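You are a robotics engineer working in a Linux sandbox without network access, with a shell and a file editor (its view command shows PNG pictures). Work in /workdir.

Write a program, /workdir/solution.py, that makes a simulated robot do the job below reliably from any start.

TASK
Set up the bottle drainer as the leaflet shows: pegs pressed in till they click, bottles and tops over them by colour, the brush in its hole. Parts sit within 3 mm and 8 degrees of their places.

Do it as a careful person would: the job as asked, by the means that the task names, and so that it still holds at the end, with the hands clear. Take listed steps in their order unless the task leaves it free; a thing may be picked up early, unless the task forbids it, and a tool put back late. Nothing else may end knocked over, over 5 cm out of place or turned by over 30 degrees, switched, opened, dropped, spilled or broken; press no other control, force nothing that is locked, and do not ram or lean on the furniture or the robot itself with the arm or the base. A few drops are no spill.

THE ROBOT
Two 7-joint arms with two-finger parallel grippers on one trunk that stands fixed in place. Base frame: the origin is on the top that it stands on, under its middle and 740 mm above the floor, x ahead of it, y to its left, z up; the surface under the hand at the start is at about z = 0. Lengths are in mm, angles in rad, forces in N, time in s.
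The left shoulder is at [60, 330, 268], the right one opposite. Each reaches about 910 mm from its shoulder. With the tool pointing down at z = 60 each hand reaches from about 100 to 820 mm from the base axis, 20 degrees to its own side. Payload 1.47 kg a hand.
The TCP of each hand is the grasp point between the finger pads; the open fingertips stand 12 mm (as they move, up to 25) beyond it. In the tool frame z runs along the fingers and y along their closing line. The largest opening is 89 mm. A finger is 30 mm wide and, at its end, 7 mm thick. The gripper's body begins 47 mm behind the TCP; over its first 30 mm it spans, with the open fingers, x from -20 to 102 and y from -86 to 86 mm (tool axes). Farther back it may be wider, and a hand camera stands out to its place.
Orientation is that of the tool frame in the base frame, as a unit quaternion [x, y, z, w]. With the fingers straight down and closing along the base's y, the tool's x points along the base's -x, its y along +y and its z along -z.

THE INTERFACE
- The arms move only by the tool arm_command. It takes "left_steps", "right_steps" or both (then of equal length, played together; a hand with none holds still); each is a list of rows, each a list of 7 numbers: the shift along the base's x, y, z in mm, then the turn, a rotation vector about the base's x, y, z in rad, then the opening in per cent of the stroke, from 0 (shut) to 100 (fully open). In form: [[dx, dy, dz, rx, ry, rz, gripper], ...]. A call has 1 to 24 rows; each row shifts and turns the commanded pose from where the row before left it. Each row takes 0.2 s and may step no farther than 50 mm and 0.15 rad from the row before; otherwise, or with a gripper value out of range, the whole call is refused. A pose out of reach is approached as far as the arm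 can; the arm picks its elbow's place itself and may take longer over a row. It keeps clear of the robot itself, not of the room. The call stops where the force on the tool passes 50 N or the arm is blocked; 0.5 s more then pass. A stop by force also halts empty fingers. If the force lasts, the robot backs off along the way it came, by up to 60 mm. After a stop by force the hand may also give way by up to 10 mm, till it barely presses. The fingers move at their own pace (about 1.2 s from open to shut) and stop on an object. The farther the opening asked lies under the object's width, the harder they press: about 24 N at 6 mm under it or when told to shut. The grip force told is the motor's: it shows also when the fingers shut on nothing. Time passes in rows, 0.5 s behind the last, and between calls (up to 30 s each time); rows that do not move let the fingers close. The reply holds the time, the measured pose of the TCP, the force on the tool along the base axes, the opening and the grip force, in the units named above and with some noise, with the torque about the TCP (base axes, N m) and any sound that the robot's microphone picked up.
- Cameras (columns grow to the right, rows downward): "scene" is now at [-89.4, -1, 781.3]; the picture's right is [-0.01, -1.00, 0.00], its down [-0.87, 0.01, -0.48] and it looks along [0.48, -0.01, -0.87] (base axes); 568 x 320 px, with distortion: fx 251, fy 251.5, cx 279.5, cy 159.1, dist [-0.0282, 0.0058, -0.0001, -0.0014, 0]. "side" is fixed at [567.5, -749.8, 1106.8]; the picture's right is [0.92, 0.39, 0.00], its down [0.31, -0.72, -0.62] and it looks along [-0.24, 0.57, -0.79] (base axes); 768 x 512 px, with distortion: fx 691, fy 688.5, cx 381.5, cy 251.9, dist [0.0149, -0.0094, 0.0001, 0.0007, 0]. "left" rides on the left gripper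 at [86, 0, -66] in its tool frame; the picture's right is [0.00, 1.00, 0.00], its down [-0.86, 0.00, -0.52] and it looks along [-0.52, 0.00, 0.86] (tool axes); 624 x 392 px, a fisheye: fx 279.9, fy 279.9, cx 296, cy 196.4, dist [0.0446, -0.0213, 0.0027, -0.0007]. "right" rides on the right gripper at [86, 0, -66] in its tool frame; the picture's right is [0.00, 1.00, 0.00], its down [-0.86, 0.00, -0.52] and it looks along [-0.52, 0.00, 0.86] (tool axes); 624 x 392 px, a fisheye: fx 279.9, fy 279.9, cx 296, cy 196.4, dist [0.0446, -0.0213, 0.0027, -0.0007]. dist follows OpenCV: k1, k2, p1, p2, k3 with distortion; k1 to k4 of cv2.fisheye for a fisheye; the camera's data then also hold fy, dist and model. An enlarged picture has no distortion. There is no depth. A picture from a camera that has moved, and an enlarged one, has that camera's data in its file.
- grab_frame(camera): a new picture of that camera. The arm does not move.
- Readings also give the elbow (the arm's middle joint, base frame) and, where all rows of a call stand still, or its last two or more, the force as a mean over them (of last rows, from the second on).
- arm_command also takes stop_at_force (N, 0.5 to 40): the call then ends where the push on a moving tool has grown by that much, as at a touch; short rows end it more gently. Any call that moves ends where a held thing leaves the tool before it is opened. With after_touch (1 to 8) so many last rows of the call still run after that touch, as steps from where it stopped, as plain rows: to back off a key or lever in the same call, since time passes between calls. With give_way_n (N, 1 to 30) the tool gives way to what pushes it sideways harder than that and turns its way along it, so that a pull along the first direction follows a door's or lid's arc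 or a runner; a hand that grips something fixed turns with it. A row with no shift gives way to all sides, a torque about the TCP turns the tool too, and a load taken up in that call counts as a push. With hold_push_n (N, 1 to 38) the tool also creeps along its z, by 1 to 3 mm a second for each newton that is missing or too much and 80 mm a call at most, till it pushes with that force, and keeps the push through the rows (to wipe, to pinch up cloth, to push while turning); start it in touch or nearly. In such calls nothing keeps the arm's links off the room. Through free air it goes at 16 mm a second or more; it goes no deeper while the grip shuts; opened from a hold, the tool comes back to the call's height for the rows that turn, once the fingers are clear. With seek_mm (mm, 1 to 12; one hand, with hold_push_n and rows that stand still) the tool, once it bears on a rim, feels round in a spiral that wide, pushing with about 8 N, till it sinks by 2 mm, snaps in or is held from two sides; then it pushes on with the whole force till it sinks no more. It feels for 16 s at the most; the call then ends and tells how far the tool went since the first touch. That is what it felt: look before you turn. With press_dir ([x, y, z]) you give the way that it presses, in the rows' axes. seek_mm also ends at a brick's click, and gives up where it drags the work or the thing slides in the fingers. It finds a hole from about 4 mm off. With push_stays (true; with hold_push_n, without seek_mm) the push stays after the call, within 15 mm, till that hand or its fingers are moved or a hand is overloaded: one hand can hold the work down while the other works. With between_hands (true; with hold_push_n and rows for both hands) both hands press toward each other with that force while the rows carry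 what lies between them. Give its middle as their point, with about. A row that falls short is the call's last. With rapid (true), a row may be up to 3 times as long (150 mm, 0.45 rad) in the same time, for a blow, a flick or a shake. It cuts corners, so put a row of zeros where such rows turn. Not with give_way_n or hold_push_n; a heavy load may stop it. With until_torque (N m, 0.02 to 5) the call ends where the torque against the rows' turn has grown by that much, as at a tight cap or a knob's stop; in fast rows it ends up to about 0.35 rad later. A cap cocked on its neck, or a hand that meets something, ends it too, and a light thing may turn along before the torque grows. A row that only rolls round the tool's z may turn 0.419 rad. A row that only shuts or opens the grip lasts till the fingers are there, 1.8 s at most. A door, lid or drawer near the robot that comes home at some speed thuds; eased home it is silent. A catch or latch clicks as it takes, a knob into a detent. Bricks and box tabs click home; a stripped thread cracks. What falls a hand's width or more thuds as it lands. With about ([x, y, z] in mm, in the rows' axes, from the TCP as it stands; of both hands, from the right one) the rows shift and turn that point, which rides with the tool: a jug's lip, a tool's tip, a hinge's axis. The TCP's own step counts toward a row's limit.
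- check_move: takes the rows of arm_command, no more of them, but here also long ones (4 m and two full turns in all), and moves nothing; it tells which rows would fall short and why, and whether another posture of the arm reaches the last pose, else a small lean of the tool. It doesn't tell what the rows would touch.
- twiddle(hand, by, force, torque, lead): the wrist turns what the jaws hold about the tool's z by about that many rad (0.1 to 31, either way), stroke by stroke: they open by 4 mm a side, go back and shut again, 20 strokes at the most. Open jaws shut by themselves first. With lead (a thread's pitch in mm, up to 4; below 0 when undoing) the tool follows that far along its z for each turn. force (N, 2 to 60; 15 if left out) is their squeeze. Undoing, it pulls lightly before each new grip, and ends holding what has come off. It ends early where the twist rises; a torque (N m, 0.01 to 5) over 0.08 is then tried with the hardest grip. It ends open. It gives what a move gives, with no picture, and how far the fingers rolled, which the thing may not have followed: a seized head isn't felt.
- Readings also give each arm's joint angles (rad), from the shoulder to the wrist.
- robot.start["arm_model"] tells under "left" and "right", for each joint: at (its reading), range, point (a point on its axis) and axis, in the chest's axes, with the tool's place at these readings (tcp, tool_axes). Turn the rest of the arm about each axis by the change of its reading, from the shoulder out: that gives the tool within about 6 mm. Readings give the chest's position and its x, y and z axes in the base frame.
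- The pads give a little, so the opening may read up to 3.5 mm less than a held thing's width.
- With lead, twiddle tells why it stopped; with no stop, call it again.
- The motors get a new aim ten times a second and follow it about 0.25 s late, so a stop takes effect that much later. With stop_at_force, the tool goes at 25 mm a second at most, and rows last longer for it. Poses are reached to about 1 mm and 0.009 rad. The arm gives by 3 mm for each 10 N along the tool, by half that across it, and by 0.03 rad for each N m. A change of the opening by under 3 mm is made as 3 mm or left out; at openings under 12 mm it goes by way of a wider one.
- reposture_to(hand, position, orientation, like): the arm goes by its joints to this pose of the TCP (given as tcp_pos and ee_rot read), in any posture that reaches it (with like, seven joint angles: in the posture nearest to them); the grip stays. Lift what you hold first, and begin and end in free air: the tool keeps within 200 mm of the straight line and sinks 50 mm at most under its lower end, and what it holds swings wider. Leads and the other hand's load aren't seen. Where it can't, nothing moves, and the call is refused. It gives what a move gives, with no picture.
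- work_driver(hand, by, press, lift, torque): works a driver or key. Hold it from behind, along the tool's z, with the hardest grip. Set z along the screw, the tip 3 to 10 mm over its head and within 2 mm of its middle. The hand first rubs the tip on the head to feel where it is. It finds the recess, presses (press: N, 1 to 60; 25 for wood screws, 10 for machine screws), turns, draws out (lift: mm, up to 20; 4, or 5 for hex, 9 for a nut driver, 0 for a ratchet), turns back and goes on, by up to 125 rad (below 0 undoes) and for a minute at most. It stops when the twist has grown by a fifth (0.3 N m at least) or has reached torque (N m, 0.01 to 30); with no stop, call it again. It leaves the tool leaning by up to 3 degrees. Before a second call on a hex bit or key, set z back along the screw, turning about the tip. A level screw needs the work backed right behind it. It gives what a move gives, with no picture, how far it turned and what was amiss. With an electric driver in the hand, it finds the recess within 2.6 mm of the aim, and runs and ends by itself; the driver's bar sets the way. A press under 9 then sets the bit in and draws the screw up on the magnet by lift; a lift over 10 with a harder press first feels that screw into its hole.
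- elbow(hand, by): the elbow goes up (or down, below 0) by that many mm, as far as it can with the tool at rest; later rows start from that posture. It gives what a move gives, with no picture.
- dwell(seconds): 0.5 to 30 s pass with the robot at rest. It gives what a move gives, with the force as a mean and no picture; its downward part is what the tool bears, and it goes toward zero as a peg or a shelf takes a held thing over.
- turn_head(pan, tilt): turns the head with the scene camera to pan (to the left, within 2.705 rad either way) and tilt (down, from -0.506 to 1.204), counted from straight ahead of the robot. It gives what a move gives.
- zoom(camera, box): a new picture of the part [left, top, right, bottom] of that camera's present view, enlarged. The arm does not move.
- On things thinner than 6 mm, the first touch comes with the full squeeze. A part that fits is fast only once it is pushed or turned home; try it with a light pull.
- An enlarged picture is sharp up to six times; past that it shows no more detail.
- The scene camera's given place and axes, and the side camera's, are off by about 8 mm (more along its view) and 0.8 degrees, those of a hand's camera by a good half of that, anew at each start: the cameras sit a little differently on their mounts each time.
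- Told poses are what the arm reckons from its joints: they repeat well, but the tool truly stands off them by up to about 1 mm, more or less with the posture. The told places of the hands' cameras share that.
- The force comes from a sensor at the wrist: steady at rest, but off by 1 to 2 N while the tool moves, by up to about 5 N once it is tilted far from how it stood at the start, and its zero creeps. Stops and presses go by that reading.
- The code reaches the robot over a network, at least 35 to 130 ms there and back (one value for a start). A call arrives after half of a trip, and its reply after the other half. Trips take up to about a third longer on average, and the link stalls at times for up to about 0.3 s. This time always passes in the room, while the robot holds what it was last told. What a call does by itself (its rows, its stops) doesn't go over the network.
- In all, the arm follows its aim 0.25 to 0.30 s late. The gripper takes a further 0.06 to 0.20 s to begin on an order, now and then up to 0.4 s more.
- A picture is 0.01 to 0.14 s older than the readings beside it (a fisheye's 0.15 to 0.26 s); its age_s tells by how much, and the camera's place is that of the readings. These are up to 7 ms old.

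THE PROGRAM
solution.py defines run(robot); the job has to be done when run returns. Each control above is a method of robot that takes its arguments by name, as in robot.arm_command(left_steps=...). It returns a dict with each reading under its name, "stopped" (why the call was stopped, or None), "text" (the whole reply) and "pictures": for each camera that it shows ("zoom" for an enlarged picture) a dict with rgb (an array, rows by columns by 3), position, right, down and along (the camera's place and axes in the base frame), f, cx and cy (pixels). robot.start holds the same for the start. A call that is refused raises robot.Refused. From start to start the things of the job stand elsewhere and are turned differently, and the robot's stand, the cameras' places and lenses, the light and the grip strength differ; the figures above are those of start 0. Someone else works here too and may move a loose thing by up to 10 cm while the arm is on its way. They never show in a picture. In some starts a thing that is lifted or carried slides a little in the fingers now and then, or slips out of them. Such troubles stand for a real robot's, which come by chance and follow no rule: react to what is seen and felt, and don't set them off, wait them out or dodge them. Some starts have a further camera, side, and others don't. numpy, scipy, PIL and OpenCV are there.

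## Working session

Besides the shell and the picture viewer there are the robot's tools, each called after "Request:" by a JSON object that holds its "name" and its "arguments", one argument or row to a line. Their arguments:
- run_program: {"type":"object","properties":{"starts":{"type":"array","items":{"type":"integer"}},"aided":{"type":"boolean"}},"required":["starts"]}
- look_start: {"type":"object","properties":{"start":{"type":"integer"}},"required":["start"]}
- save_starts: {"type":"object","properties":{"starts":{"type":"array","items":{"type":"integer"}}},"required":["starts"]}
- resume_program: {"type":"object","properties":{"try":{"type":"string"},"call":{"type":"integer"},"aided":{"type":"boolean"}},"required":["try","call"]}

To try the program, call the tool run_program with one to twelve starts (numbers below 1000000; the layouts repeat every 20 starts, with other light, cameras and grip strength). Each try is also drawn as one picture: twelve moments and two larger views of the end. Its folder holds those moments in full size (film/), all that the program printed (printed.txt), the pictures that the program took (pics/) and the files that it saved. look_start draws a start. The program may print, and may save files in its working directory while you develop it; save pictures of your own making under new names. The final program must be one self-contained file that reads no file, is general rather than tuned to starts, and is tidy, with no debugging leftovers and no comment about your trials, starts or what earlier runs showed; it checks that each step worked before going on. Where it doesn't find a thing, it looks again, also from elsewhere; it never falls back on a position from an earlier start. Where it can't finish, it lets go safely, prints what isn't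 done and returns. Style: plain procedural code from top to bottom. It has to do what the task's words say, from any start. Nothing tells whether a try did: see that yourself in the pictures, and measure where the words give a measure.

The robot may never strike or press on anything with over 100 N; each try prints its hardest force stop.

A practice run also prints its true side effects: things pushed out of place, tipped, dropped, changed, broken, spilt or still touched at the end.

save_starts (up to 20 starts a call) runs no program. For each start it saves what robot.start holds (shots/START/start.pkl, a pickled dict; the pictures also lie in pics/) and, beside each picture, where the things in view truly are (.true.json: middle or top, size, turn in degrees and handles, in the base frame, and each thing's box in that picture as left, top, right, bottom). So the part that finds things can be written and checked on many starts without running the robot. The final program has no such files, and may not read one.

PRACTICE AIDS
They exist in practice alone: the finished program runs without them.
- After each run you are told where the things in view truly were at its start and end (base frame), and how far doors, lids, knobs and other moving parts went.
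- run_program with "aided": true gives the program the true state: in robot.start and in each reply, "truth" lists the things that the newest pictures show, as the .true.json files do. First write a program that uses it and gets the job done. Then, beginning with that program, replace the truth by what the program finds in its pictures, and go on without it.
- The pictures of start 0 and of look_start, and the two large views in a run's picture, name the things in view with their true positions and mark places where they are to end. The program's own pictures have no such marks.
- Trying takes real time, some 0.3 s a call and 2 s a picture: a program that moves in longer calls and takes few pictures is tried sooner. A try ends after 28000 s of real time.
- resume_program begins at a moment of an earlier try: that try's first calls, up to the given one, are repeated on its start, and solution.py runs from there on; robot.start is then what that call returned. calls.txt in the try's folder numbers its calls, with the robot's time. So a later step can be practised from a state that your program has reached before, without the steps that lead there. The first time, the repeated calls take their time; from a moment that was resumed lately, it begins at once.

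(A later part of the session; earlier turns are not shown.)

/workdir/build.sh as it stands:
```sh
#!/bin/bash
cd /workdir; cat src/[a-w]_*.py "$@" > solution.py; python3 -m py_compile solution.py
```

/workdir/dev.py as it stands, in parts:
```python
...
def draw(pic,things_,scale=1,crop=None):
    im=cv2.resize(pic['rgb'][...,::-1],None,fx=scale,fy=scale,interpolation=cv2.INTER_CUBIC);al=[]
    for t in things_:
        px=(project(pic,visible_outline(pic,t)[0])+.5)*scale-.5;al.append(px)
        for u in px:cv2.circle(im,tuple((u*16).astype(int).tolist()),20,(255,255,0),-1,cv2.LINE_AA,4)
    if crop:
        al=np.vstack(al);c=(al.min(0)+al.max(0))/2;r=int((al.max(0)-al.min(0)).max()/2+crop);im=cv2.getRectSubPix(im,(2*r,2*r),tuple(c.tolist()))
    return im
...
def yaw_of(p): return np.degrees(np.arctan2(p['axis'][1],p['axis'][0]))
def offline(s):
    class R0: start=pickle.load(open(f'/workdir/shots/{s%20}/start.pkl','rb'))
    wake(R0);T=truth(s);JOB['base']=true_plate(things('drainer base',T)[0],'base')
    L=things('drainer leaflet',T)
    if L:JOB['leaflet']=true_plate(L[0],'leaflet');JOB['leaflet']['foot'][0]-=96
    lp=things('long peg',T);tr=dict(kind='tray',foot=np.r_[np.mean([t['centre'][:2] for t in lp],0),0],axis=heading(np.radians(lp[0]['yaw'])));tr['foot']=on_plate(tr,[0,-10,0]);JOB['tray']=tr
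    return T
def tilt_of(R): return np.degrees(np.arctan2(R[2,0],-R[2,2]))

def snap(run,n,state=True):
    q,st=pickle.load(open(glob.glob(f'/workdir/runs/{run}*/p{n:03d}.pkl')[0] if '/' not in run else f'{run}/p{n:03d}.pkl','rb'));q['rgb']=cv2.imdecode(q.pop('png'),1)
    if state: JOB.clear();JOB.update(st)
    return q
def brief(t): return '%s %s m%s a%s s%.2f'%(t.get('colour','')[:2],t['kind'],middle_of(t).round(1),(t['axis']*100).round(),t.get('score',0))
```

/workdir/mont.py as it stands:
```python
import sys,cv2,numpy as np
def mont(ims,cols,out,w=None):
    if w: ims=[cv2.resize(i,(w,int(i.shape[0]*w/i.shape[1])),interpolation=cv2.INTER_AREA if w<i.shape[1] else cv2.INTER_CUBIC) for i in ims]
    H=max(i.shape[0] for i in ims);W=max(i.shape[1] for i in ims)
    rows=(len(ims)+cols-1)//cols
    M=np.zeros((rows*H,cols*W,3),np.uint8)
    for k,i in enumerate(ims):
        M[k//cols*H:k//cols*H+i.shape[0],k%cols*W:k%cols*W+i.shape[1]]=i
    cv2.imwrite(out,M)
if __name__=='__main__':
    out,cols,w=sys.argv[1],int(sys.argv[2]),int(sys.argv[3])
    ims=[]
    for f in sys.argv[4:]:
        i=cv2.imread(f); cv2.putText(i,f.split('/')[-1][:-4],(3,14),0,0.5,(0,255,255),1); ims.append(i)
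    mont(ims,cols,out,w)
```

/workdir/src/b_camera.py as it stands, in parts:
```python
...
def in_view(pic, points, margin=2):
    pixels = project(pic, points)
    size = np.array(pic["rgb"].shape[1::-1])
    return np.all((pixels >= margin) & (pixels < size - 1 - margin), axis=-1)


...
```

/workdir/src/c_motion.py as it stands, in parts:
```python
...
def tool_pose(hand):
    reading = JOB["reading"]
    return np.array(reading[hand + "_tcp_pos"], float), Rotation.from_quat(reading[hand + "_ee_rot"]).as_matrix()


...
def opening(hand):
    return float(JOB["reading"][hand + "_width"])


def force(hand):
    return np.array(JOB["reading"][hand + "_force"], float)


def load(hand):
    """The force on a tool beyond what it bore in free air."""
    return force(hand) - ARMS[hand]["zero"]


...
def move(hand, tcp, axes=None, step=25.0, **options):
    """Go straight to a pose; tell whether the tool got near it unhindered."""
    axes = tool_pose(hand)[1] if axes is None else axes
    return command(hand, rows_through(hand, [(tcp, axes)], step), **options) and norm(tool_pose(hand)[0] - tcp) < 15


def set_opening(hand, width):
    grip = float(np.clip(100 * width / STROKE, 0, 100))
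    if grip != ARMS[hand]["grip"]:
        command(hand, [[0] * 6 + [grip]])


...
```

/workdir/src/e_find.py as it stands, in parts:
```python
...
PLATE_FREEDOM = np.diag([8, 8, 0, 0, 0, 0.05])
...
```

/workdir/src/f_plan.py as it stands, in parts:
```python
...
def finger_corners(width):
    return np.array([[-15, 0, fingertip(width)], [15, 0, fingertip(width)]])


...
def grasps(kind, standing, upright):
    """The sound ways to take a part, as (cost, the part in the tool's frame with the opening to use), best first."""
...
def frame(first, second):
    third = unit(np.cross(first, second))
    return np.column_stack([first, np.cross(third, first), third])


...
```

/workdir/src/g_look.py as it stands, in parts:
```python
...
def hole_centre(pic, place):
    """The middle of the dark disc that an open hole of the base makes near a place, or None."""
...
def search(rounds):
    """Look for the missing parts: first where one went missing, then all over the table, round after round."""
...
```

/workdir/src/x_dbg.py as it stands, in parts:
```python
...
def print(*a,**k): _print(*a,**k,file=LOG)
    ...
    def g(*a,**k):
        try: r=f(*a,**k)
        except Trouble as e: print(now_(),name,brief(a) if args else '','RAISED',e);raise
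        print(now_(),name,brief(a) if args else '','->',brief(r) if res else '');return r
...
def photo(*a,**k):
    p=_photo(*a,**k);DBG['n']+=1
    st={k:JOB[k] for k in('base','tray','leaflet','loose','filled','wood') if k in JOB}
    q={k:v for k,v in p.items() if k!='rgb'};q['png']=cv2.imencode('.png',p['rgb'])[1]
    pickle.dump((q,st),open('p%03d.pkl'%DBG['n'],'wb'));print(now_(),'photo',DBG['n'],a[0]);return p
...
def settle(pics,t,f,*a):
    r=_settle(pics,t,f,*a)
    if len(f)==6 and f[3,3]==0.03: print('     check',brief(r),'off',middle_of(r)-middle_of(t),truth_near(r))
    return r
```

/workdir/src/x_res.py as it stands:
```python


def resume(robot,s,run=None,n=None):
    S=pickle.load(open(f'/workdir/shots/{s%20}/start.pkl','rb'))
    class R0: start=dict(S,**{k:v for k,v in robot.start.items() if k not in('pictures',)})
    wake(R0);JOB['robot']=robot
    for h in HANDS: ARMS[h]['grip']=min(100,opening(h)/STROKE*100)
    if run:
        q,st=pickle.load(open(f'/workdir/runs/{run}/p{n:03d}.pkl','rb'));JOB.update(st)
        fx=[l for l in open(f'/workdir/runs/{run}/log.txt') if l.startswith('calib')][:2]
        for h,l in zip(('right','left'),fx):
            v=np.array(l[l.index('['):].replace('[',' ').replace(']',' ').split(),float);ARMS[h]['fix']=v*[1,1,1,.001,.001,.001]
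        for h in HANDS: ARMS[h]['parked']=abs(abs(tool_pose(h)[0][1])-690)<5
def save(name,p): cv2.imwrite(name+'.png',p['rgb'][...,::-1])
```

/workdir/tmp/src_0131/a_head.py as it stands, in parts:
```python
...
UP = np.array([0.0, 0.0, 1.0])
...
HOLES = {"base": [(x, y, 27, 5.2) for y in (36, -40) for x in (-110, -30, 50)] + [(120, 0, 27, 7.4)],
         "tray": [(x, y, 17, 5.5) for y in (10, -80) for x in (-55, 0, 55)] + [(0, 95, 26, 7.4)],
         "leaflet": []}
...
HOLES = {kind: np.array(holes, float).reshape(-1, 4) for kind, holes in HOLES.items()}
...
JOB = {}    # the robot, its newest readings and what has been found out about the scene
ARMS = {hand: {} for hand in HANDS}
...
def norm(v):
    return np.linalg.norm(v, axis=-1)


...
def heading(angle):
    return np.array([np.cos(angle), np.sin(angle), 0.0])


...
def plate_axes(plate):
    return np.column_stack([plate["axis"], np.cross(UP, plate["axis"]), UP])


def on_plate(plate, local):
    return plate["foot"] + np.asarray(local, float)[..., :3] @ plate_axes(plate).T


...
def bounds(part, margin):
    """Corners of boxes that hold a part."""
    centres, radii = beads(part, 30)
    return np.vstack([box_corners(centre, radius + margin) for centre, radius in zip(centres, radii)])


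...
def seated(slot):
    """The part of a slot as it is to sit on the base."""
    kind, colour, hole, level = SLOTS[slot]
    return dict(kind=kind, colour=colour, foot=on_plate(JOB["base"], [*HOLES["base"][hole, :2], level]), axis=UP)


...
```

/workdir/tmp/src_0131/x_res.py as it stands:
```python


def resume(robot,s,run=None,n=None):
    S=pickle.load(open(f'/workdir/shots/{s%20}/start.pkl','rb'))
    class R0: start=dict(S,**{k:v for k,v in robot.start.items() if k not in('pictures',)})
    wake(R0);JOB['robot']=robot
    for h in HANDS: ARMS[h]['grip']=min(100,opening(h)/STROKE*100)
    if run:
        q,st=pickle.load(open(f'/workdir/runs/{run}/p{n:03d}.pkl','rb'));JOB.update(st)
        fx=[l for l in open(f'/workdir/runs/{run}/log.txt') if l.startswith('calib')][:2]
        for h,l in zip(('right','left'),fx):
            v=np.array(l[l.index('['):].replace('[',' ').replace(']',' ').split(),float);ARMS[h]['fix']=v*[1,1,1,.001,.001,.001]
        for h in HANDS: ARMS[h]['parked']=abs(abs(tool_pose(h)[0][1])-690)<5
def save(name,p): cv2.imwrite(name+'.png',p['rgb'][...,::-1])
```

```bash
cd /workdir && awk '/fill \(9\)/{p=1} /fill \(10\)/{exit} p' runs/027_start53/log.txt | grep -vE "^        " | cut -c1-200 | head -50
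```

```text
 1367 #933 fill (9) -> True
 1367 #933 PLAN gr top m[ 227.9 -462.7   29.7] a[  0.   0. 100.] s0.89 right cost 1.7 w54 pick ([ 228.3 -463.1   36.9],yaw-45/t-29) place ([ 271.5 -254.    59.8],yaw-75/t-29) 
 1374 #936 photo 108 right
 1378 #939 photo 109 right
 1378 #939 close_look (gr top m[ 227.9 -462.7   29.7] a[  0.   0. 100.] s0.89,right,[ 228.3 -463.1   36.9],yaw-45/t-29,[ 228.3 -463.1  151.4],[-0.7 -0.3 -0.   2.6  0.   1.4  0.1]) -> gr top m[ 227.4 -
 1387 #943 descend (right,[ 227.8 -463.7   36.5],yaw-45/t-29) -> True
 1389 #944 grip (right,gr top m[ 227.4 -463.3   29.3] a[  0.   0. 100.] s0.90,[ 227.8 -463.7   36.5],yaw-45/t-29, top m[3.  0.  6.6] a[-48.   0. -88.] s0.00) -> None
 1392 #946 take (gr top m[ 227.9 -462.7   29.7] a[  0.   0. 100.] s0.89,{}) -> True
 1397 #949 photo 110 right
 1397 #949 find_plate ({},base,[ 314.7 -228.7    0. ],120) ->  base m[ 314.1 -229.     0. ] a[ 92. -40.   0.] s0.62
 1406 #953 photo 111 right
 1414 #957 photo 112 right
 1414 #957 find_plate ({},base,[ 313.6 -228.1    0. ],120) ->  base m[ 313.5 -228.9    0. ] a[ 92. -40.   0.] s0.62
 1423 #961 photo 113 right
 1432 #965 photo 114 right
 1432 #965 find_plate ({},base,[ 313.7 -227.8    0. ],120) ->  base m[ 313.9 -229.     0. ] a[ 92. -40.   0.] s0.63
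 1441 #969 photo 115 right
 1449 #973 photo 116 right
 1449 #973 find_plate ({},base,[ 313.7 -228.1    0. ],120) ->  base m[ 313.7 -228.9    0. ] a[ 92. -40.   0.] s0.62
 1458 #977 photo 117 right
 1467 #981 photo 118 right
 1467 #981 find_plate ({},base,[ 313.6 -227.9    0. ],120) ->  base m[ 313.9 -228.9    0. ] a[ 92. -40.   0.] s0.62
 1476 #985 photo 119 right
 1484 #989 photo 120 right
 1484 #989 find_plate ({},base,[ 313.7 -228.1    0. ],120) ->  base m[ 313.7 -228.8    0. ] a[ 92. -40.   0.] s0.62
 1493 #993 photo 121 right
 1502 #997 photo 122 right
 1502 #997 find_plate ({},base,[ 313.5 -228.     0. ],120) ->  base m[ 313.7 -228.8    0. ] a[ 92. -40.   0.] s0.63
 1510 #1001 photo 123 right
 1519 #1005 photo 124 right
 1519 #1005 find_plate ({},base,[ 313.6 -228.     0. ],120) ->  base m[ 313.9 -229.     0. ] a[ 92. -40.   0.] s0.62
 1528 #1009 photo 125 right
 1528 #1009 install (right,10) RAISED the top does not go into its place
green top: the top does not go into its place
 1534 #1013 photo 126 right
 1535 #1014 held top foot [14.9 -0.  28.7] -> [14.4  0.6 29.1] dax [-0.7  0.   0.4] s0.91  TRUE d[0.8 0.7 0.6] tilt0 z[153.0, 204.0]
 1548 #1022 descend (right,[ 229.2 -463.6   40.1],yaw-30/t-29,[14.4  0.6 29.1]) -> True
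 1555 #1031 feel 2.7:0,-1,-0 1.5:0,-0,-0 -0.1:0,-0,0 -0.2:-2,0,7 dxy [-0.5 -0.3] 
 1556 #1032 lower (right,gr top m[ 227.4 -463.3   29.3] a[  0.   0. 100.] s0.90) -> -0.2
 1561 #1036 let_go (right) -> gr top m[ 225.9 -463.4   31. ] a[ -0.   0. 100.] s0.00
 1561 #1036 PLAN gr top m[ 225.9 -463.4   31. ] a[ -0.   0. 100.] s1.00 right cost 1.5 w54 pick ([ 226.4 -463.7   38.2],yaw-30/t-29) place ([ 270.3 -253.3   59.8],yaw-75/t-29) 
 1565 #1039 photo 127 right
 1570 #1042 photo 128 right
 1570 #1042 close_look (gr top m[ 225.9 -463.4   31. ] a[ -0.   0. 100.] s1.00,right,[ 226.4 -463.7   38.2],yaw-30/t-29,[ 226.4 -463.7  151.4],[-0.6 -0.3  0.   2.6 -0.   1.4 -0.1]) -> gr top m[ 226.1 
 1582 #1051 descend (right,[ 226.6 -462.8   36.6],yaw-30/t-29) -> True
 1584 #1052 grip (right,gr top m[ 226.1 -462.6   29.4] a[  0.   0. 100.] s0.90,[ 226.6 -462.8   36.6],yaw-30/t-29, top m[3.  0.  6.6] a[-48.   0. -88.] s0.00) -> None
 1587 #1054 take (gr top m[ 225.9 -463.4   31. ] a[ -0.   0. 100.] s1.00,{}) -> True
 1592 #1057 photo 129 right
 1592 #1057 find_plate ({},base,[ 313.5 -228.     0. ],120) ->  base m[ 313.9 -229.2    0. ] a[ 92. -40.   0.] s0.63
 1601 #1061 photo 130 right
```

```bash
cd /workdir && cat > tmp/a.py <<'E'
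from dev import *
ims=[]
for n in (110,111):
    p=snap('runs/027_start53',n);b=settle([p],JOB['base'],PLATE_FREEDOM);print(brief(b));ims.append(draw(p,[b]))
mont(ims,2,'tmp/m.png',700)
offline(13)
for c,h in grasps('short peg',False,True):
    if h['open']>22:
        o=[frame(UP,heading(0))@frame(h['axis'],np.array([0,1.,0])).T];g=seated(4)
        tip = (finger_corners(h["span"]) @ o[0][2]).min() - (o[0] @ h["foot"])[2] + g["foot"][2]
        if 27.6-tip<9:print('%.1f t%.0f short %.1f'%(c,tilt_of(o[0]),27.6-tip),end='; ')
E
./py tmp/a.py; grep -E "^        base" runs/027_start*/log.txt | sed 's/.* s//' | sort -n | awk '{a[NR]=$1} END{print NR,a[1],a[int(NR*.03)],a[int(NR*.06)],a[int(NR*.1)],a[int(NR/2)]}'
```

```text
 base m[ 314.1 -229.     0. ] a[ 92. -40.   0.] s0.62
 base m[ 313.6 -228.1    0. ] a[ 92. -40.   0.] s0.94
0.0 t52 short 8.8; 0.0 t52 short 7.3; 0.0 t52 short 5.8; 0.0 t60 short 8.1; 0.0 t60 short 6.6; 0.0 t60 short 5.1; 0.0 t67 short 8.2; 0.0 t67 short 6.7; 0.0 t-50 short 8.0; 0.0 t-50 short 6.5; 0.0 t-42 short 8.1; 0.0 t-42 short 6.6; 0.0 t-42 short 5.1; 0.0 t-34 short 7.8; 0.0 t-34 short 6.3; 0.0 t-34 short 4.8; 0.0 t-34 short 3.3; 0.0 t-26 short 5.7; 0.0 t-26 short 4.2; 0.0 t-26 short 2.7; 0.0 t-26 short 1.2; 0.1 t-50 short 5.0; 0.1 t-34 short 1.8; 0.1 t-26 short -0.3; 0.1 t-42 short 3.6; 0.2 t52 short 4.3; 0.3 t-50 short 3.5; 0.3 t-34 short 0.3; 0.3 t-26 short -1.8; 0.4 t-42 short 2.1; 0.4 t52 short 2.8; 0.5 t-50 short 2.0; 0.5 t-34 short -1.2; 0.5 t-26 short -3.3; 0.6 t-42 short 0.6; 300 0.45 0.68 0.72 0.80 0.94
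```

View /workdir/tmp/m.png

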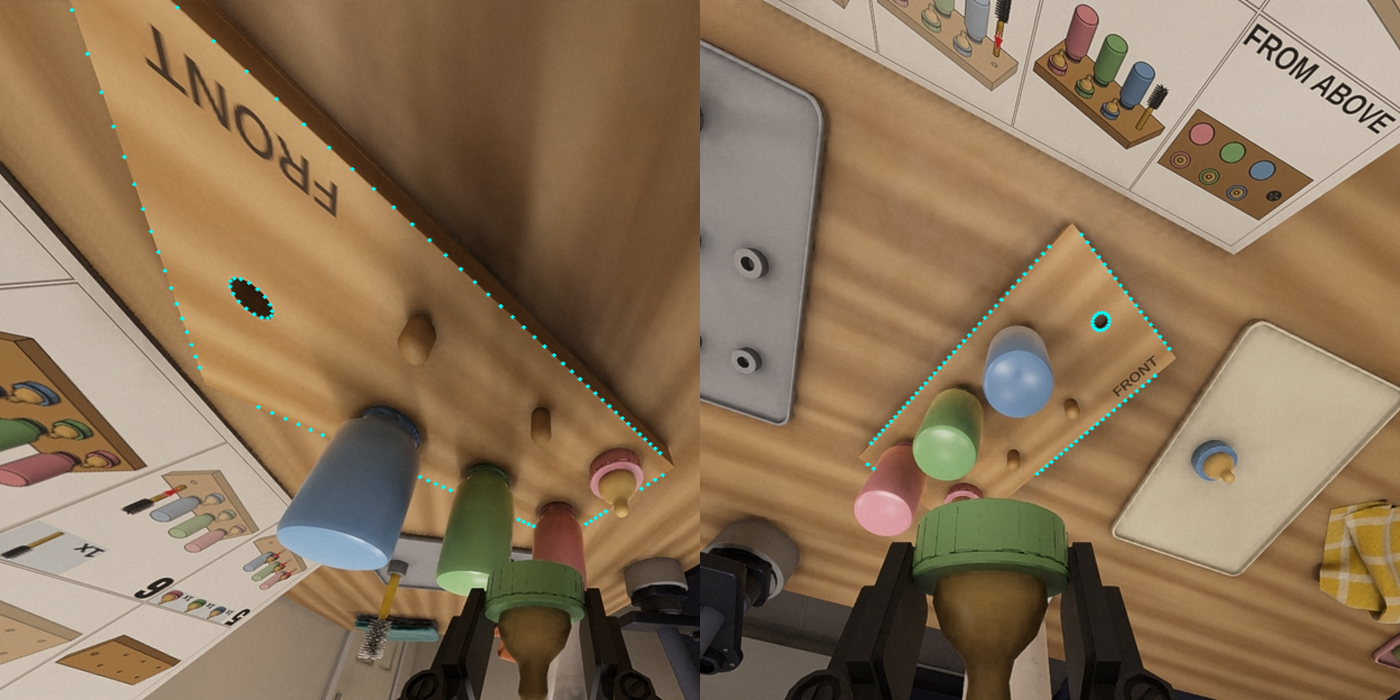

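```bash
cd /workdir && python3 - <<'E'
import json,glob
f=glob.glob('shots/13/pics/*scene*.true.json')[0];d=json.load(open(f));print({k:v for k,v in d.items() if k!='things'});print(d['things'][0]);print(d['things'][1])
E
for s in 53 42 49; do echo $s; grep "check " runs/027_start$s/log.txt | tail -7 | sed 's/m\[.*\] a/a/' | cut -c1-130; done; grep -h "check " runs/027_start*/log.txt | sed 's/.*off \[//; s/\].*//' | awk '{r=sqrt($1*$1+$2*$2); print r}' | sort -n | awk '{a[NR]=$1} END{print NR,a[int(NR/2)],a[int(NR*.9)],a[NR-1],a[NR]}'; ls runs/027_start53 | grep -v pkl;  ls runs/027_start53/pics | tail -4
```

```text
{'time_s': 0.0}
{'name': 'drainer base', 'centre': [315.0, -228.0, 14.0], 'size': [300.0, 150.0, 27.0], 'yaw': -23.0, 'tilt': 0, 'foot_top_z': [0.0, 27.0], 'box': [229, 142, 279, 213]}
{'name': 'pink baby bottle', 'centre': [340.0, -554.0, 57.0], 'size': [51.0, 51.0, 106.0], 'yaw': -90.0, 'tilt': 0, 'foot_top_z': [4.0, 110.0]}
53
     check pi bottle a[ -0.   1. 100.] s0.90 off [ 0.2  0.8 -0.6] TRUE d[-0.9  0.2  0.6] tilt0 z[27.0, 133.0]
     check gr bottle a[ -0.   1. 100.] s0.94 off [ 1.6  0.4 -0.3] TRUE d[-0.8  0.4  0.3] tilt0 z[27.0, 133.0]
     check bl bottle a[ -0.   0. 100.] s0.92 off [-0.5 -0.  -0.2] TRUE d[-1.2  0.4  0.2] tilt0 z[27.0, 133.0]
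     check pi top a[  0.   1. 100.] s0.88 off [ 0.1 -1.2 -0.4] TRUE d[-0.7  0.   0.8] tilt0 z[27.0, 78.0]
     check gr top a[ -0.  -1. 100.] s0.86 off [ 0.4 -1.5  0.1] TRUE d[-1.5  1.   0.3] tilt0 z[27.0, 78.0]
     check bl top a[ -2.  -1. 100.] s0.85 off [0.1 0.8 0.6] TRUE d[-0.6  1.4 -0.2] tilt0 z[27.0, 78.0]
     check ye brush a[ -0.   1. 100.] s0.98 off [-1.   0.5 -0.1] TRUE d[-0.6  0.6  0.1] tilt0 z[7.0, 157.0]
42
     check pi bottle a[ -0.   0. 100.] s0.88 off [ 0.1 -0.5  0.5] TRUE d[-0.   0.  -0.5] tilt0 z[27.0, 133.0]
     check gr bottle a[ -0.   0. 100.] s0.92 off [-0.1 -0.2  0.5] TRUE d[-0.8 -0.4 -0.5] tilt0 z[27.0, 133.0]
     check bl bottle a[  0.  -0. 100.] s0.90 off [-0.5 -0.2  0.5] TRUE d[-0.5 -0.6 -0.5] tilt0 z[27.0, 133.0]
     check pi top a[ -1.  -1. 100.] s0.89 off [-1.  -0.3  0.2] TRUE d[-1.1  0.6  0.2] tilt0 z[27.0, 78.0]
     check gr top a[ -2.   1. 100.] s0.83 off [-0.5  0.1 -0. ] TRUE d[-0.6 -0.1  0.4] tilt0 z[27.0, 78.0]
     check bl top a[  0.   2. 100.] s0.83 off [0.4 0.3 0.1] TRUE d[-0.6 -0.4  0.3] tilt0 z[27.0, 78.0]
     check ye brush a[  0.   0. 100.] s0.94 off [ 0.9  0.3 -0. ] TRUE d[-1.   0.7  0. ] tilt0 z[7.0, 157.0]
49
     check pi bottle a[ -0.   0. 100.] s0.89 off [-0.1 -1.2  0.4] TRUE d[-0.3  0.1 -0.4] tilt0 z[27.0, 133.0]
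     check gr bottle a[ -0.   0. 100.] s0.92 off [ 0.6 -1.1 -0. ] TRUE d[ 0.1 -0.3  0. ] tilt0 z[27.0, 133.0]
     check bl bottle a[ -0.   1. 100.] s0.89 off [ 0.5  0.3 -0.1] TRUE d[ 0.4 -0.   0.1] tilt0 z[27.0, 133.0]
     check pi top a[  1.  -0. 100.] s0.88 off [-1.  -0.4  0.5] TRUE d[ 0.3  0.3 -0.1] tilt0 z[27.0, 78.0]
     check gr top a[  1.  -1. 100.] s0.84 off [ 0.  -1.5  0.5] TRUE d[ 0.3  0.1 -0.1] tilt0 z[27.0, 78.0]
     check bl top a[ -1.  -1. 100.] s0.83 off [-0.4 -0.2  0.5] TRUE d[-0.2  0.4 -0.1] tilt0 z[27.0, 78.0]
     check ye brush a[ -0.   0. 100.] s0.97 off [-0.7  0.6 -0. ] TRUE d[ 0.2 -0.3  0. ] tilt0 z[7.0, 157.0]
118 1 1.78045 5.70088 5.86003
calls.txt
film
film.png
log.txt
pics
printed.txt
solution.py
991_zoom.json
991_zoom.png
994_zoom.json
994_zoom.png
```

```bash
cd /workdir && grep "check " runs/027_start*/log.txt | python3 -c "
import sys,re,numpy as np
for l in sys.stdin:
    o=np.array(re.search(r'off \[(.*?)\]',l).group(1).split(),float)
    if np.hypot(*o[:2])>1.7: print(l[9:16],re.sub(r'm\[.*?\]','',l[30:]).strip()[:120])
"; grep -n -B12 -A14 "off \[ *-\?5\.\|off \[.* -\?5\.[0-9] " runs/027_start*/log.txt | grep -v photo | cut -c15-200 | head -50
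```

```text
start41 check pi bottle  a[  0.   1. 100.] s0.94 off [-2.6 -0.6 -0.2] TRUE d[-0.6 -0.1  0.2] tilt0 z[27.0, 133.0]
start41 check bl bottle  a[ -1.   0. 100.] s0.95 off [-1.2 -1.3  0.6] TRUE d[-1.2 -0.7 -0.6] tilt0 z[27.0, 133.0]
start46 check pi bottle  a[  0.   1. 100.] s0.93 off [ 1.1  1.4 -1. ] TRUE d[1.  0.6 1. ] tilt0 z[27.0, 133.0]
start46 check bl bottle  a[  0.   1. 100.] s0.92 off [ 2.3 -0.7 -0.9] TRUE d[1.3 1.6 0.9] tilt0 z[27.0, 133.0]
start46 check ye brush  a[  7.  -5. 100.] s0.95 off [ 4.5 -3.5 -0.1] TRUE d[0.6 0.1 0.1] tilt6 z[6.0, 159.0]
start46 check pi top  a[ -1.   1. 100.] s0.86 off [-1.8 -1.   0.2] TRUE d[1.3 0.8 0.2] tilt0 z[27.0, 78.0]
start46 check gr top  a[  0.  -0. 100.] s0.85 off [-0.4 -1.7  0. ] TRUE d[1.3 0.9 0.4] tilt0 z[27.0, 78.0]
start46 check ye brush  a[  7.  -5. 100.] s0.91 off [ 4.7 -3.5 -0.2] TRUE d[ 0.6 -0.1  0.2] tilt6 z[6.0, 159.0]
start49 check bl top  a[  0.  -1. 100.] s0.85 off [ 1.5 -2.5  0.2] TRUE d[0.6 0.  0.2] tilt0 z[27.0, 78.0]
start49 check bl top  a[  0.  -2. 100.] s0.84 off [ 2.3 -1.   0.6] TRUE d[ 0.9  0.6 -0.2] tilt0 z[27.0, 78.0]
start50 check bl top  a[ -1.  -1. 100.] s0.84 off [-2.  -1.   0.7] TRUE d[ 0.2  0.3 -0.3] tilt0 z[27.0, 78.0]
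start50 check pi top  a[ -1.   2. 100.] s0.89 off [-0.6  1.7 -1.1] TRUE d[ 0.2 -0.8  1.5] tilt0 z[27.0, 78.0]
start53 check pi top  a[ -1.  -0. 100.] s0.55 off [-2.1 -1.   0.1] TRUE d[-0.6  1.   0.3] tilt0 z[27.0, 78.0]
start53 check pi top  a[  1.  -1. 100.] s0.18 off [ 0.3 -1.8  1. ] TRUE d[-1.2  0.7 -0.6] tilt0 z[27.0, 78.0]
start53 check gr top  a[ -0.  -1. 100.] s0.87 off [ 0.3 -1.7  0.7] TRUE d[-1.4  1.3 -0.3] tilt0 z[27.0, 78.0]
start59 check pi top  a[  1.   1. 100.] s0.88 off [ 0.6 -2.   0.1] TRUE d[-0.1 -0.1  0.3] tilt0 z[27.0, 78.0]
```

```bash
cd /workdir && for s in 46 42 53; do awk '/PLAN ye/{p=1} p' runs/027_start$s/log.txt | grep -E "PLAN|held|feel|lower|let_go|check" | head -7| cut -c1-260; done; echo; for s in 41 46 49; do grep -E "PLAN .. (bottle|top)|held (bottle|top)|check |let_go.*(bottle|top)|lower.*(bottle|top)" runs/027_start$s/log.txt | sed -E 's/.*PLAN (.. [a-z]+).* (left|right) .*pick.*(yaw.*) place.*(yaw.*)/PLAN \1 \2 \3 \4/; s/.*held.*foot/held/; s/ a\[[^]]*\] s[0-9.]+//; s/ z\[.*//; s/^ +[0-9]+ #[0-9]+//' | head -36 | awk '/^PLAN/{printf "\n"} {printf "%s |", $0}' | sed -E 's/ +/ /g' | grep -E "off \[ ?-?[12]\.[5-9]|off \[ ?-?2|off \[[^]]* -?2\.[0-9] " | cut -c1-400; done
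```

```text
 1147 #790 PLAN ye brush m[442.6 283.1  79. ] a[ -0.   0. 100.] s0.81 left cost 0.7 w40 pick ([442.5 283.1 136.8],yaw-105/t-0) place ([396.5 -54.3 139.8],yaw-45/t0) 
 1186 #815 held brush foot [ -0.2   0.  132.7] -> [ -1.7   0.2 132.5] dax [1.1 0.  0. ] s0.99  TRUE d[ 1.1 -0.4  0.2] tilt0 z[129.0, 280.0]
 1212 #842 feel 23.3:-0,-1,0 22.3:0,-1,0 20.3:-0,-1,0 18.8:-0,-1,0 17.8:-0,-1,0 15.7:-0,0,-0 14.6:-0,0,0 12.5:-0,-1,0 11.2:-0,-0,0 10.2:-0,-0,0 7.9:0,-1,0 6.7:0,-0,0 5.7:0,-0,0 3.6:-0,-1,0 2.4:-0,-0,0 0.2:0,-1,0 -0.0:-0,-0,2 -0.0:-0,-0,4 -0.0:-0,1,8 dxy [0.4 0
 1213 #843 lower (left,ye brush m[396.7 -53.4  82. ] a[  0.   0. 100.] s0.00,False) -> -0.0
 1216 #846 let_go (left) -> ye brush m[396.4 -52.1  82.3] a[ -0.   0. 100.] s0.00
     check ye brush m[401.4 -57.1  81.9] a[  7.  -5. 100.] s0.95 off [ 4.5 -3.5 -0.1] TRUE d[0.6 0.1 0.1] tilt6 z[6.0, 159.0]
     check pi bottle m[165.  -38.3  80. ] a[ -0.   0. 100.] s0.90 off [0.7 0.8 0. ] TRUE d[ 1.   0.3 -0. ] tilt0 z[27.0, 133.0]
  978 #689 PLAN ye brush m[385.2 329.9  79. ] a[ -0.  -0. 100.] s0.97 left cost 0.7 w40 pick ([385.2 329.8 136.8],yaw0/t0) place ([194.1 -39.  139.8],yaw-120/t0) 
 1020 #716 held brush foot [ -0.2  -0.  132.4] -> [ -1.    0.1 134.6] dax [0.6 0.  0. ] s1.00  TRUE d[1.  0.5 2.3] tilt0 z[130.0, 280.0]
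 1044 #741 feel 24.2:0,0,0 22.1:1,0,0 20.9:1,0,0 19.9:1,0,0 17.6:1,0,0 16.1:1,-0,-0 15.1:0,-0,0 13.7:0,-0,0 12.1:0,0,-0 10.6:0,0,0 9.1:0,0,0 7.9:0,0,0 5.7:1,0,0 4.7:1,0,0 3.1:1,-0,0 1.8:1,-0,0 0.3:1,-0,-0 -1.3:0,-0,-0 -2.5:1,-0,1 -2.5:0,1,5 -2.5:-0,1,8 dxy [-0
 1045 #742 lower (left,ye brush m[195.  -38.7  82. ] a[  0.   0. 100.] s0.00,False) -> -2.5
 1049 #745 let_go (left) -> ye brush m[194.5 -38.5  79.5] a[  0.   0. 100.] s0.00
     check ye brush m[195.9 -38.3  82. ] a[  0.   1. 100.] s0.97 off [ 0.7  0.6 -0. ] TRUE d[-0.9  0.3  0. ] tilt0 z[7.0, 157.0]
     check pi bottle m[372.  112.   80.5] a[ -0.   0. 100.] s0.88 off [ 0.1 -0.5  0.5] TRUE d[-0.   0.  -0.5] tilt0 z[27.0, 133.0]
 1905 #1243 PLAN ye brush m[434.9  79.5  79. ] a[ -0.   0. 100.] s0.99 right cost 0.6 w40 pick ([434.9  79.5 136.8],yaw45/t-0) place ([ 424.7 -276.1  139.8],yaw-0/t0) 
 1942 #1268 held brush foot [  0.1   0.  133.1] -> [ -1.7   0.3 133.1] dax [ 1.2 -0.   0. ] s1.00  TRUE d[-0.5  0.9 -0.1] tilt0 z[130.0, 280.0]
 1968 #1296 feel 23.5:1,-1,-1 22.1:1,-1,-1 20.9:1,-1,-1 18.6:1,-1,-1 18.2:1,-1,-1 15.9:1,-1,-1 14.8:1,-1,-1 13.1:1,-1,-1 11.8:1,-1,-1 10.3:1,-1,-1 9.1:1,-1,-1 6.7:1,-1,-1 5.2:1,-1,-1 4.3:1,-1,-1 2.8:1,-1,-1 1.5:1,-1,-1 0.5:1,-1,-1 0.2:-0,-1,3 0.2:0,-1,5 0.2:-0
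 1970 #1298 lower (right,ye brush m[ 424.1 -275.7   82. ] a[  0.   0. 100.] s0.00,False) -> 0.2
 1975 #1302 let_go (right) -> ye brush m[ 423.1 -275.8   82. ] a[ -0.   0. 100.] s0.00
     check ye brush m[ 423.5 -275.9   82. ] a[ -1.   1. 100.] s0.97 off [-1.4  0.4 -0. ] TRUE d[-0.5  0.9  0. ] tilt0 z[7.0, 157.0]
     check pi bottle m[ 227.9 -151.2   79.4] a[ -0.   1. 100.] s0.90 off [ 0.2  0.8 -0.6] TRUE d[-0.9  0.2  0.6] tilt0 z[27.0, 133.0]

PLAN pi bottle right yaw-0/t-0) yaw105/t0) |held [ 0.3 0. 89.1] -> [ 1.7 0.3 84.7] dax [-1.4 0. 0. ] s0.87 TRUE d[-0.9 0.7 0.8] tilt1 | lower (right,pi bottle m[411.8 156.6 80. ],False) -> -0.6 | let_go (right) -> pi bottle m[411. 156. 79.4] | check pi bottle m[408.6 156.1 79.8] off [-2.6 -0.6 -0.2] TRUE d[-0.6 -0.1 0.2] tilt0 |
PLAN bl bottle right yaw-15/t-29) yaw-0/t-29) |held [44.4 0. 82.3] -> [43.7 0.1 82.9] dax [-1.3 -0. 0.7] s0.85 TRUE d[2.2 0.3 0.2] tilt0 | lower (right,bl bottle m[324.6 -24.3 80. ],False) -> 0.4 | let_go (right) -> bl bottle m[324.8 -24.5 81. ] | check bl bottle m[325.7 -25.6 79.1] off [ 2.3 -0.7 -0.9] TRUE d[1.3 1.6 0.9] tilt0 |
PLAN bl top right yaw30/t-15) yaw-30/t-14) |held [ 8. 0. 30.2] -> [ 9.6 0.1 27.8] dax [-1.1 -0. 0.3] s0.89 TRUE d[1.2 0.1 1. ] tilt1 | lower (right,bl top m[315. 54.3 52.6],False) -> -1.6 | let_go (right) -> bl top m[314.3 54.5 51. ] | check bl top m[316.4 52. 52.8] off [ 1.5 -2.5 0.2] TRUE d[0.6 0. 0.2] tilt0 |
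PLAN bl top right yaw60/t15) yaw150/t14) |held [-8.4 0. 30.1] -> [-8.9 0.1 31.3] dax [0. 0. 0.] s0.92 TRUE d[0. 0.2 1.2] tilt1 | lower (right,bl top m[315.5 54.7 52.6],False) -> -1.1 | let_go (right) -> bl top m[315.6 55.2 51.5] | check bl top m[317.1 53.4 53.2] off [ 2.3 -1. 0.6] TRUE d[ 0.9 0.6 -0.2] tilt0 |
```

```bash
cd /workdir && cat > tmp/a.py <<'E'
from dev import *
import re
for s in (41,40,53,46):
    run='runs/027_start%d'%s;print(run);k=0
    for f in sorted(glob.glob(run+'/p*.pkl')):
        n=int(f[-7:-4]);p=snap(run,n)
        if not 6<=len(JOB['filled'])<12 or not in_view(p,JOB['base']['foot']) or norm((p['tool'][0]-JOB['base']['foot'])[:2])>170: continue
        b=settle([p],JOB['base'],PLATE_FREEDOM)
        if b['score']<.5 or 110<n<140 and s==53: continue
        JOB['base']=b;o=[]
        for slot in range(6):
            if slot+6 in JOB['filled'] or not p['held'] and slot==len(JOB['filled'])-6: continue
            g=seated(slot);r=settle([p],g,np.diag([3,3,0,0,0,0]),3)
            if r['score']>.5:o.append('%d:%.1f,%.1f'%(slot,*((r['foot']-g['foot'])@plate_axes(b))[:2]))
        h=on_plate(b,HOLES['base'][6]);c=hole_centre(p,h)
        k+=1
        if k<13:print(n,p['camera'][0],'H' if p['held'] else '-','%.1f %.1f %.1f s%.2f'%(*b['foot'][:2],yaw_of(b),b['score']),'eye',((p['position']-b['foot'])@plate_axes(b)).round(),*o,'hole' ,None if c is None else ((c-h)@plate_axes(b))[:2].round(1))
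E
./py tmp/a.py
```

```text
runs/027_start41
50 r H 380.7 45.1 -87.5 s0.98 eye [-108.  119.  292.] 0:0.1,-0.9 1:0.5,-0.2 2:1.2,-0.5 4:0.7,-1.0 5:0.7,-0.7 hole None
51 r H 381.2 45.3 -87.5 s0.92 eye [-108.  118.  292.] 0:0.1,-1.8 1:0.6,-0.6 2:-0.1,-0.1 4:0.6,-1.2 5:1.4,-1.5 hole None
52 l - 380.3 45.1 -87.3 s0.91 eye [  53. -139.  387.] 1:-0.5,0.6 2:-0.3,0.7 3:-0.6,0.2 4:-0.3,0.4 5:-0.4,0.1 hole [-0.   0.2]
53 l - 380.7 44.9 -87.3 s0.92 eye [-164. -140.  386.] 1:0.0,0.6 2:0.7,0.8 3:-0.4,0.2 4:-0.8,-0.2 5:0.2,0.1 hole [0.3 0.2]
54 l - 380.2 45.4 -87.3 s0.87 eye [ -2.  74. 249.] 1:0.1,-0.8 2:0.7,-0.7 3:-0.0,-0.2 5:0.8,-1.5 hole [-0.1 -0.1]
55 l - 380.0 45.5 -87.4 s0.93 eye [-60. 111. 249.] 1:0.9,-1.0 2:0.6,-0.2 3:-0.3,1.5 4:0.7,-0.5 5:0.9,-0.6 hole None
56 l H 380.2 45.6 -87.3 s0.96 eye [-62. 113. 296.] 0:-0.6,-1.4 1:0.4,-0.4 2:0.9,-0.7 3:0.1,-0.4 4:0.4,-0.8 5:0.3,-0.5 hole [-0.1  0.1]
57 l H 380.4 45.3 -87.2 s0.98 eye [-62. 113. 296.] 0:-0.5,-1.1 1:0.3,-0.6 3:-0.2,-0.4 4:0.0,-0.9 5:-0.2,-0.2 hole None
58 l - 380.0 45.5 -87.3 s0.92 eye [  54. -139.  386.] 1:-0.4,0.5 2:-0.2,0.7 3:-0.4,0.2 4:-0.3,0.5 5:-0.3,0.2 hole [-0.   0.2]
59 l - 380.6 44.8 -87.3 s0.93 eye [-164. -141.  386.] 1:0.1,0.6 2:0.9,1.0 3:-0.4,0.2 4:-0.7,-0.2 5:0.3,0.1 hole [0.4 0.2]
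62 r H 381.4 44.4 -87.5 s0.97 eye [-112.   16.  291.] 1:0.3,0.0 3:-0.4,-0.3 4:-0.0,-0.2 5:0.2,-0.3 hole None
63 r H 381.4 43.7 -87.6 s0.97 eye [-113.   16.  291.] 1:-0.2,0.2 3:-1.1,-0.3 4:-0.4,-0.5 5:-0.4,-0.3 hole None
runs/027_start40
68 r H 293.6 -49.4 -176.2 s0.95 eye [-201.   45.  305.] 0:0.3,-0.0 3:0.1,-0.2 4:0.1,-0.5 hole None
69 r H 293.8 -49.3 -176.2 s0.96 eye [-201.   45.  305.] 0:1.6,-0.3 3:0.6,-0.6 4:0.3,-0.5 hole None
70 r - 294.6 -49.0 -176.3 s0.91 eye [  53. -142.  395.] 1:-0.2,1.1 2:-0.1,0.5 3:-0.0,0.2 4:0.1,0.0 5:0.3,-1.1 hole [-0.   0.1]
71 r - 295.2 -48.9 -176.3 s0.94 eye [-164. -139.  396.] 1:1.5,0.9 2:1.3,0.8 3:1.2,0.0 4:0.9,0.0 5:1.1,0.3 hole [0.3 0.1]
74 r H 293.9 -49.6 -176.2 s0.98 eye [-102.  -21.  307.] 1:1.0,0.7 2:-0.0,0.2 3:0.0,-0.2 4:0.1,-0.3 5:0.8,-0.2 hole [-0.3 -0.2]
75 r H 294.0 -49.5 -176.2 s0.98 eye [-102.  -21.  307.] 1:1.2,0.7 2:-0.0,0.2 4:0.3,-0.2 5:1.0,-0.2 hole [-0.1 -0.2]
76 r - 294.4 -49.1 -176.3 s0.93 eye [  90. -142.  395.] 2:-0.3,1.0 3:-0.5,0.3 4:-0.1,0.1 5:0.4,-0.7 hole [0. 0.]
77 r - 294.5 -49.0 -176.3 s0.93 eye [-125. -137.  396.] 2:0.5,0.8 3:0.3,0.2 4:0.2,-0.1 5:-0.1,-0.0 hole [-0.3  0. ]
80 r H 294.0 -49.9 -176.2 s0.98 eye [-51.  73. 288.] 2:2.1,-0.7 3:0.3,-0.3 4:0.2,-0.6 5:0.2,-0.1 hole None
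82 r - 294.7 -49.2 -176.3 s0.92 eye [ 130. -142.  395.] 3:-0.8,0.3 4:-0.3,0.1 5:-0.1,0.5 hole [0.  0.1]
83 r - 294.5 -49.2 -176.3 s0.92 eye [ -85. -138.  396.] 3:0.2,0.2 4:0.1,-0.0 5:-0.6,-0.4 hole [-0.1  0.1]
86 r H 294.7 -48.7 -176.3 s0.96 eye [-193. -108.  232.] 3:0.7,-0.2 4:0.5,0.0 5:0.9,0.4 hole [-1.1 -0.1]
runs/027_start53
72 r H 313.6 -228.6 -23.4 s0.95 eye [-34.  86. 296.] 0:-0.1,-0.4 1:0.4,-0.5 2:0.6,-0.2 3:-0.0,-0.5 4:0.2,-0.7 5:-0.2,0.6 hole [-0.1  0. ]
73 r H 314.1 -228.5 -23.3 s0.96 eye [-34.  86. 296.] 0:-0.5,-0.3 1:-0.0,-0.6 3:-0.5,-0.4 4:-0.3,-0.8 5:-0.8,0.6 hole None
74 r - 314.3 -228.8 -23.3 s0.90 eye [  47. -144.  386.] 1:-0.8,1.0 2:-0.2,1.0 3:-0.6,0.4 4:-0.5,0.2 5:-0.4,0.7 hole [-0.1  0.3]
75 r - 314.3 -228.4 -23.3 s0.94 eye [-170. -135.  386.] 1:0.1,1.0 2:0.7,1.1 3:-0.4,0.4 4:-0.4,0.1 5:-1.6,-0.3 hole [0.3 0.3]
78 r H 314.0 -228.4 -23.4 s0.99 eye [ 59.  19. 296.] 1:-1.5,-0.0 2:-0.4,0.1 3:0.6,0.2 4:-0.5,-0.4 5:-0.6,-0.2 hole None
79 r H 314.5 -228.6 -23.5 s0.98 eye [ 59.  19. 296.] 1:-2.5,0.1 3:0.9,0.2 4:-0.7,-0.3 hole None
80 r - 314.4 -228.2 -23.3 s0.90 eye [  86. -143.  387.] 2:-0.3,0.9 3:-0.6,0.3 4:-0.4,-0.0 5:-0.6,0.7 hole [-0.1  0.3]
81 r - 314.8 -228.7 -23.3 s0.92 eye [-130. -136.  386.] 2:0.4,1.0 3:-0.6,0.4 4:-0.5,0.1 5:-1.8,-0.5 hole [0.2 0.3]
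84 r H 314.0 -228.8 -23.4 s0.98 eye [127.  87. 296.] 2:-1.1,-0.7 5:-0.3,-0.2 hole [-0.1 -0.1]
85 r H 314.1 -228.5 -23.4 s0.96 eye [127.  86. 296.] 2:-1.5,-1.0 5:-0.3,-0.2 hole [-0.2 -0.2]
86 r - 314.4 -228.8 -23.3 s0.93 eye [ 127. -144.  386.] 3:-0.7,0.5 4:-0.5,0.2 5:-0.7,0.5 hole [-0.3  0.1]
87 r - 314.4 -229.5 -23.3 s0.87 eye [ -90. -135.  387.] 3:-0.6,0.4 4:-0.6,0.1 5:-1.7,-0.7 hole [0.  0.3]
runs/027_start46
52 r H 278.2 -65.1 5.4 s0.95 eye [-49.  89. 292.] 0:-0.6,-0.1 1:-0.4,-0.4 2:-0.0,-0.3 3:-0.7,-0.7 4:-0.3,-0.4 5:0.2,-0.1 hole [-0. -0.]
53 r H 277.7 -65.0 5.4 s0.96 eye [-49.  89. 292.] 0:-0.6,-0.4 1:-0.0,-0.5 3:-0.4,-0.8 4:0.1,-0.4 5:0.5,-0.0 hole None
54 r - 277.2 -65.5 5.4 s0.90 eye [  48. -128.  383.] 1:-0.4,1.5 2:-0.1,1.0 3:-0.3,0.5 4:-0.1,0.5 5:0.2,0.9 hole [-0.1  0.2]
55 r - 275.8 -65.9 5.2 s0.91 eye [-152. -130.  383.] 1:1.7,1.5 2:1.0,0.7 3:1.3,0.5 4:1.2,0.6 5:-1.1,-0.2 hole [-0.3  0.1]
58 r H 277.8 -65.2 5.4 s0.99 eye [ 48.  29. 292.] 1:-2.6,0.6 2:-1.0,0.3 3:-1.5,-0.4 4:-0.6,0.2 5:-0.4,0.3 hole None
59 r H 277.7 -65.0 5.4 s0.95 eye [ 48.  29. 292.] 1:-2.8,0.6 2:-0.7,0.3 3:-1.4,-0.7 4:-0.0,0.4 5:-0.2,0.3 hole None
60 r - 277.1 -65.4 5.4 s0.91 eye [  88. -129.  382.] 2:-0.3,0.9 3:-0.6,0.3 4:-0.2,0.3 5:0.1,0.8 hole [-0.1  0.2]
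61 r - 276.5 -65.8 5.2 s0.91 eye [-113. -131.  384.] 2:0.6,0.8 3:0.6,0.3 4:0.7,0.5 5:0.8,0.9 hole [-0.6  0. ]
64 r H 278.3 -64.9 5.5 s0.95 eye [143.   1. 257.] 2:-1.8,0.5 3:-0.3,0.2 4:-1.9,-0.1 5:-1.0,0.2 hole None
65 r H 278.2 -64.9 5.5 s0.90 eye [143.   1. 257.] 2:-2.0,0.6 3:-0.5,0.0 4:-1.3,-0.0 5:-0.7,0.4 hole None
66 r - 277.1 -65.4 5.4 s0.90 eye [ 129. -128.  383.] 3:-0.8,0.3 4:-0.5,0.3 5:-0.0,0.6 hole [-0.1  0.1]
67 r - 276.6 -65.4 5.3 s0.88 eye [ -73. -130.  383.] 3:0.3,0.4 4:0.5,0.5 5:0.6,0.6 hole [-0.4 -0.1]
```

```bash
cd /workdir && awk '/PLAN bl top/{n++} n==1' runs/027_start49/log.txt | cut -c1-220 | head -22; grep -c . runs/027_start49/calls.txt
```

```text
 1095 #731 PLAN bl top m[ 299.  -199.4   29.7] a[  0.   0. 100.] s0.86 right cost 1.4 w54 pick ([ 299.  -199.4   35.6],yaw30/t-15) place ([314.8  54.6  58.5],yaw-30/t-14) 
 1104 #735 photo 76 right
 1108 #738 photo 77 right
 1108 #738 close_look (bl top m[ 299.  -199.4   29.7] a[  0.   0. 100.] s0.86,right,[ 299.  -199.4   35.6],yaw30/t-15,[ 299.  -199.4  150. ],[ 0.5 -0.4  0.   2.6 -0.   1.2 -0. ]) -> bl top m[ 298.8 -198.8   29.6] a[  0. 
 1118 #743 descend (right,[ 298.8 -198.8   35.4],yaw30/t-15) -> True
 1120 #744 grip (right,bl top m[ 298.8 -198.8   29.6] a[  0.   1. 100.] s0.90,[ 298.8 -198.8   35.4],yaw30/t-15, top m[1.5 0.  5.7] a[-25.   0. -97.] s0.00) -> None
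 1123 #746 take (bl top m[ 299.  -199.4   29.7] a[  0.   0. 100.] s0.86,{}) -> True
 1128 #749 photo 78 right
        base m[257.1  81.7   0. ] a[97. 23.  0.] s0.93
 1128 #750 photo 79 right
 1130 #751 held top foot [ 8.   0.  30.2] -> [ 9.6  0.1 27.8] dax [-1.1 -0.   0.3] s0.89  TRUE d[1.2 0.1 1. ] tilt1 z[152.0, 203.0]
 1138 #754 descend (right,[313.3  55.5  60.3],yaw-30/t-15,[ 9.6  0.1 27.8]) -> True
 1141 #758 feel 2.9:0,-1,1 1.6:0,-1,0 -0.0:0,-1,0 -1.6:0,-1,0 dxy [-0.8  0.2] 
 1141 #758 lower (right,bl top m[315.   54.3  52.6] a[  0.   0. 100.] s0.00,False) -> -1.6
 1146 #762 let_go (right) -> bl top m[314.3  54.5  51. ] a[ -0.  -0. 100.] s0.00
 1151 #765 photo 80 right
 1156 #768 photo 81 right
        base m[257.   81.6   0. ] a[97. 23.  0.] s0.93
     check bl top m[316.4  52.   52.8] a[  0.  -1. 100.] s0.85 off [ 1.5 -2.5  0.2] TRUE d[0.6 0.  0.2] tilt0 z[27.0, 78.0]
 1156 #768 misplaced ((11)) -> (11)
 1156 #768 install (right,11) -> False
937
```

```bash
cd /workdir && sed -n 752,764p runs/027_start49/calls.txt | cut -c1-200; cat > src/x1.py <<'E'
def run(robot):
    resume(robot,49,'027_start49',79)
    h='right';JOB['filled']=list(range(11));g=seated(11)
    def look(tag):
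        p=photo(h,bounds(g,25));r=settle([p],dict(g,lifted=True),np.diag([4,4,0.1,0.01,0.01,0]));save(tag,p)
        print(tag,'tcp',tool_pose(h)[0],'w',opening(h),force(h),brief(r),'off',r['foot']-g['foot'],[ (t['centre'],t['tilt']) for t in JOB['reading'].get('truth',[]) if 'blue bottle top' in t['name']])
    ARMS[h]['grip']=0
    look('a');set_opening(h,54);look('b');move(h,tool_pose(h)[0]+8*UP,step=8);look('c');move(h,tool_pose(h)[0]+16*UP,step=8);look('d');move(h,tool_pose(h)[0]+60*UP);look('e')
E
./build.sh src/x_dbg.py src/x_res.py src/x1.py
```

```text
752 1130.6 s arm_command
753 1135.4 s arm_command
754 1137.7 s arm_command
755 1138.5 s arm_command
756 1139.3 s arm_command
757 1140.2 s arm_command
758 1141.1 s arm_command
759 1142.3 s arm_command
760 1143.6 s arm_command
761 1145.0 s arm_command
762 1146.5 s arm_command
763 1146.6 s check_move
764 1151.4 s arm_command
```

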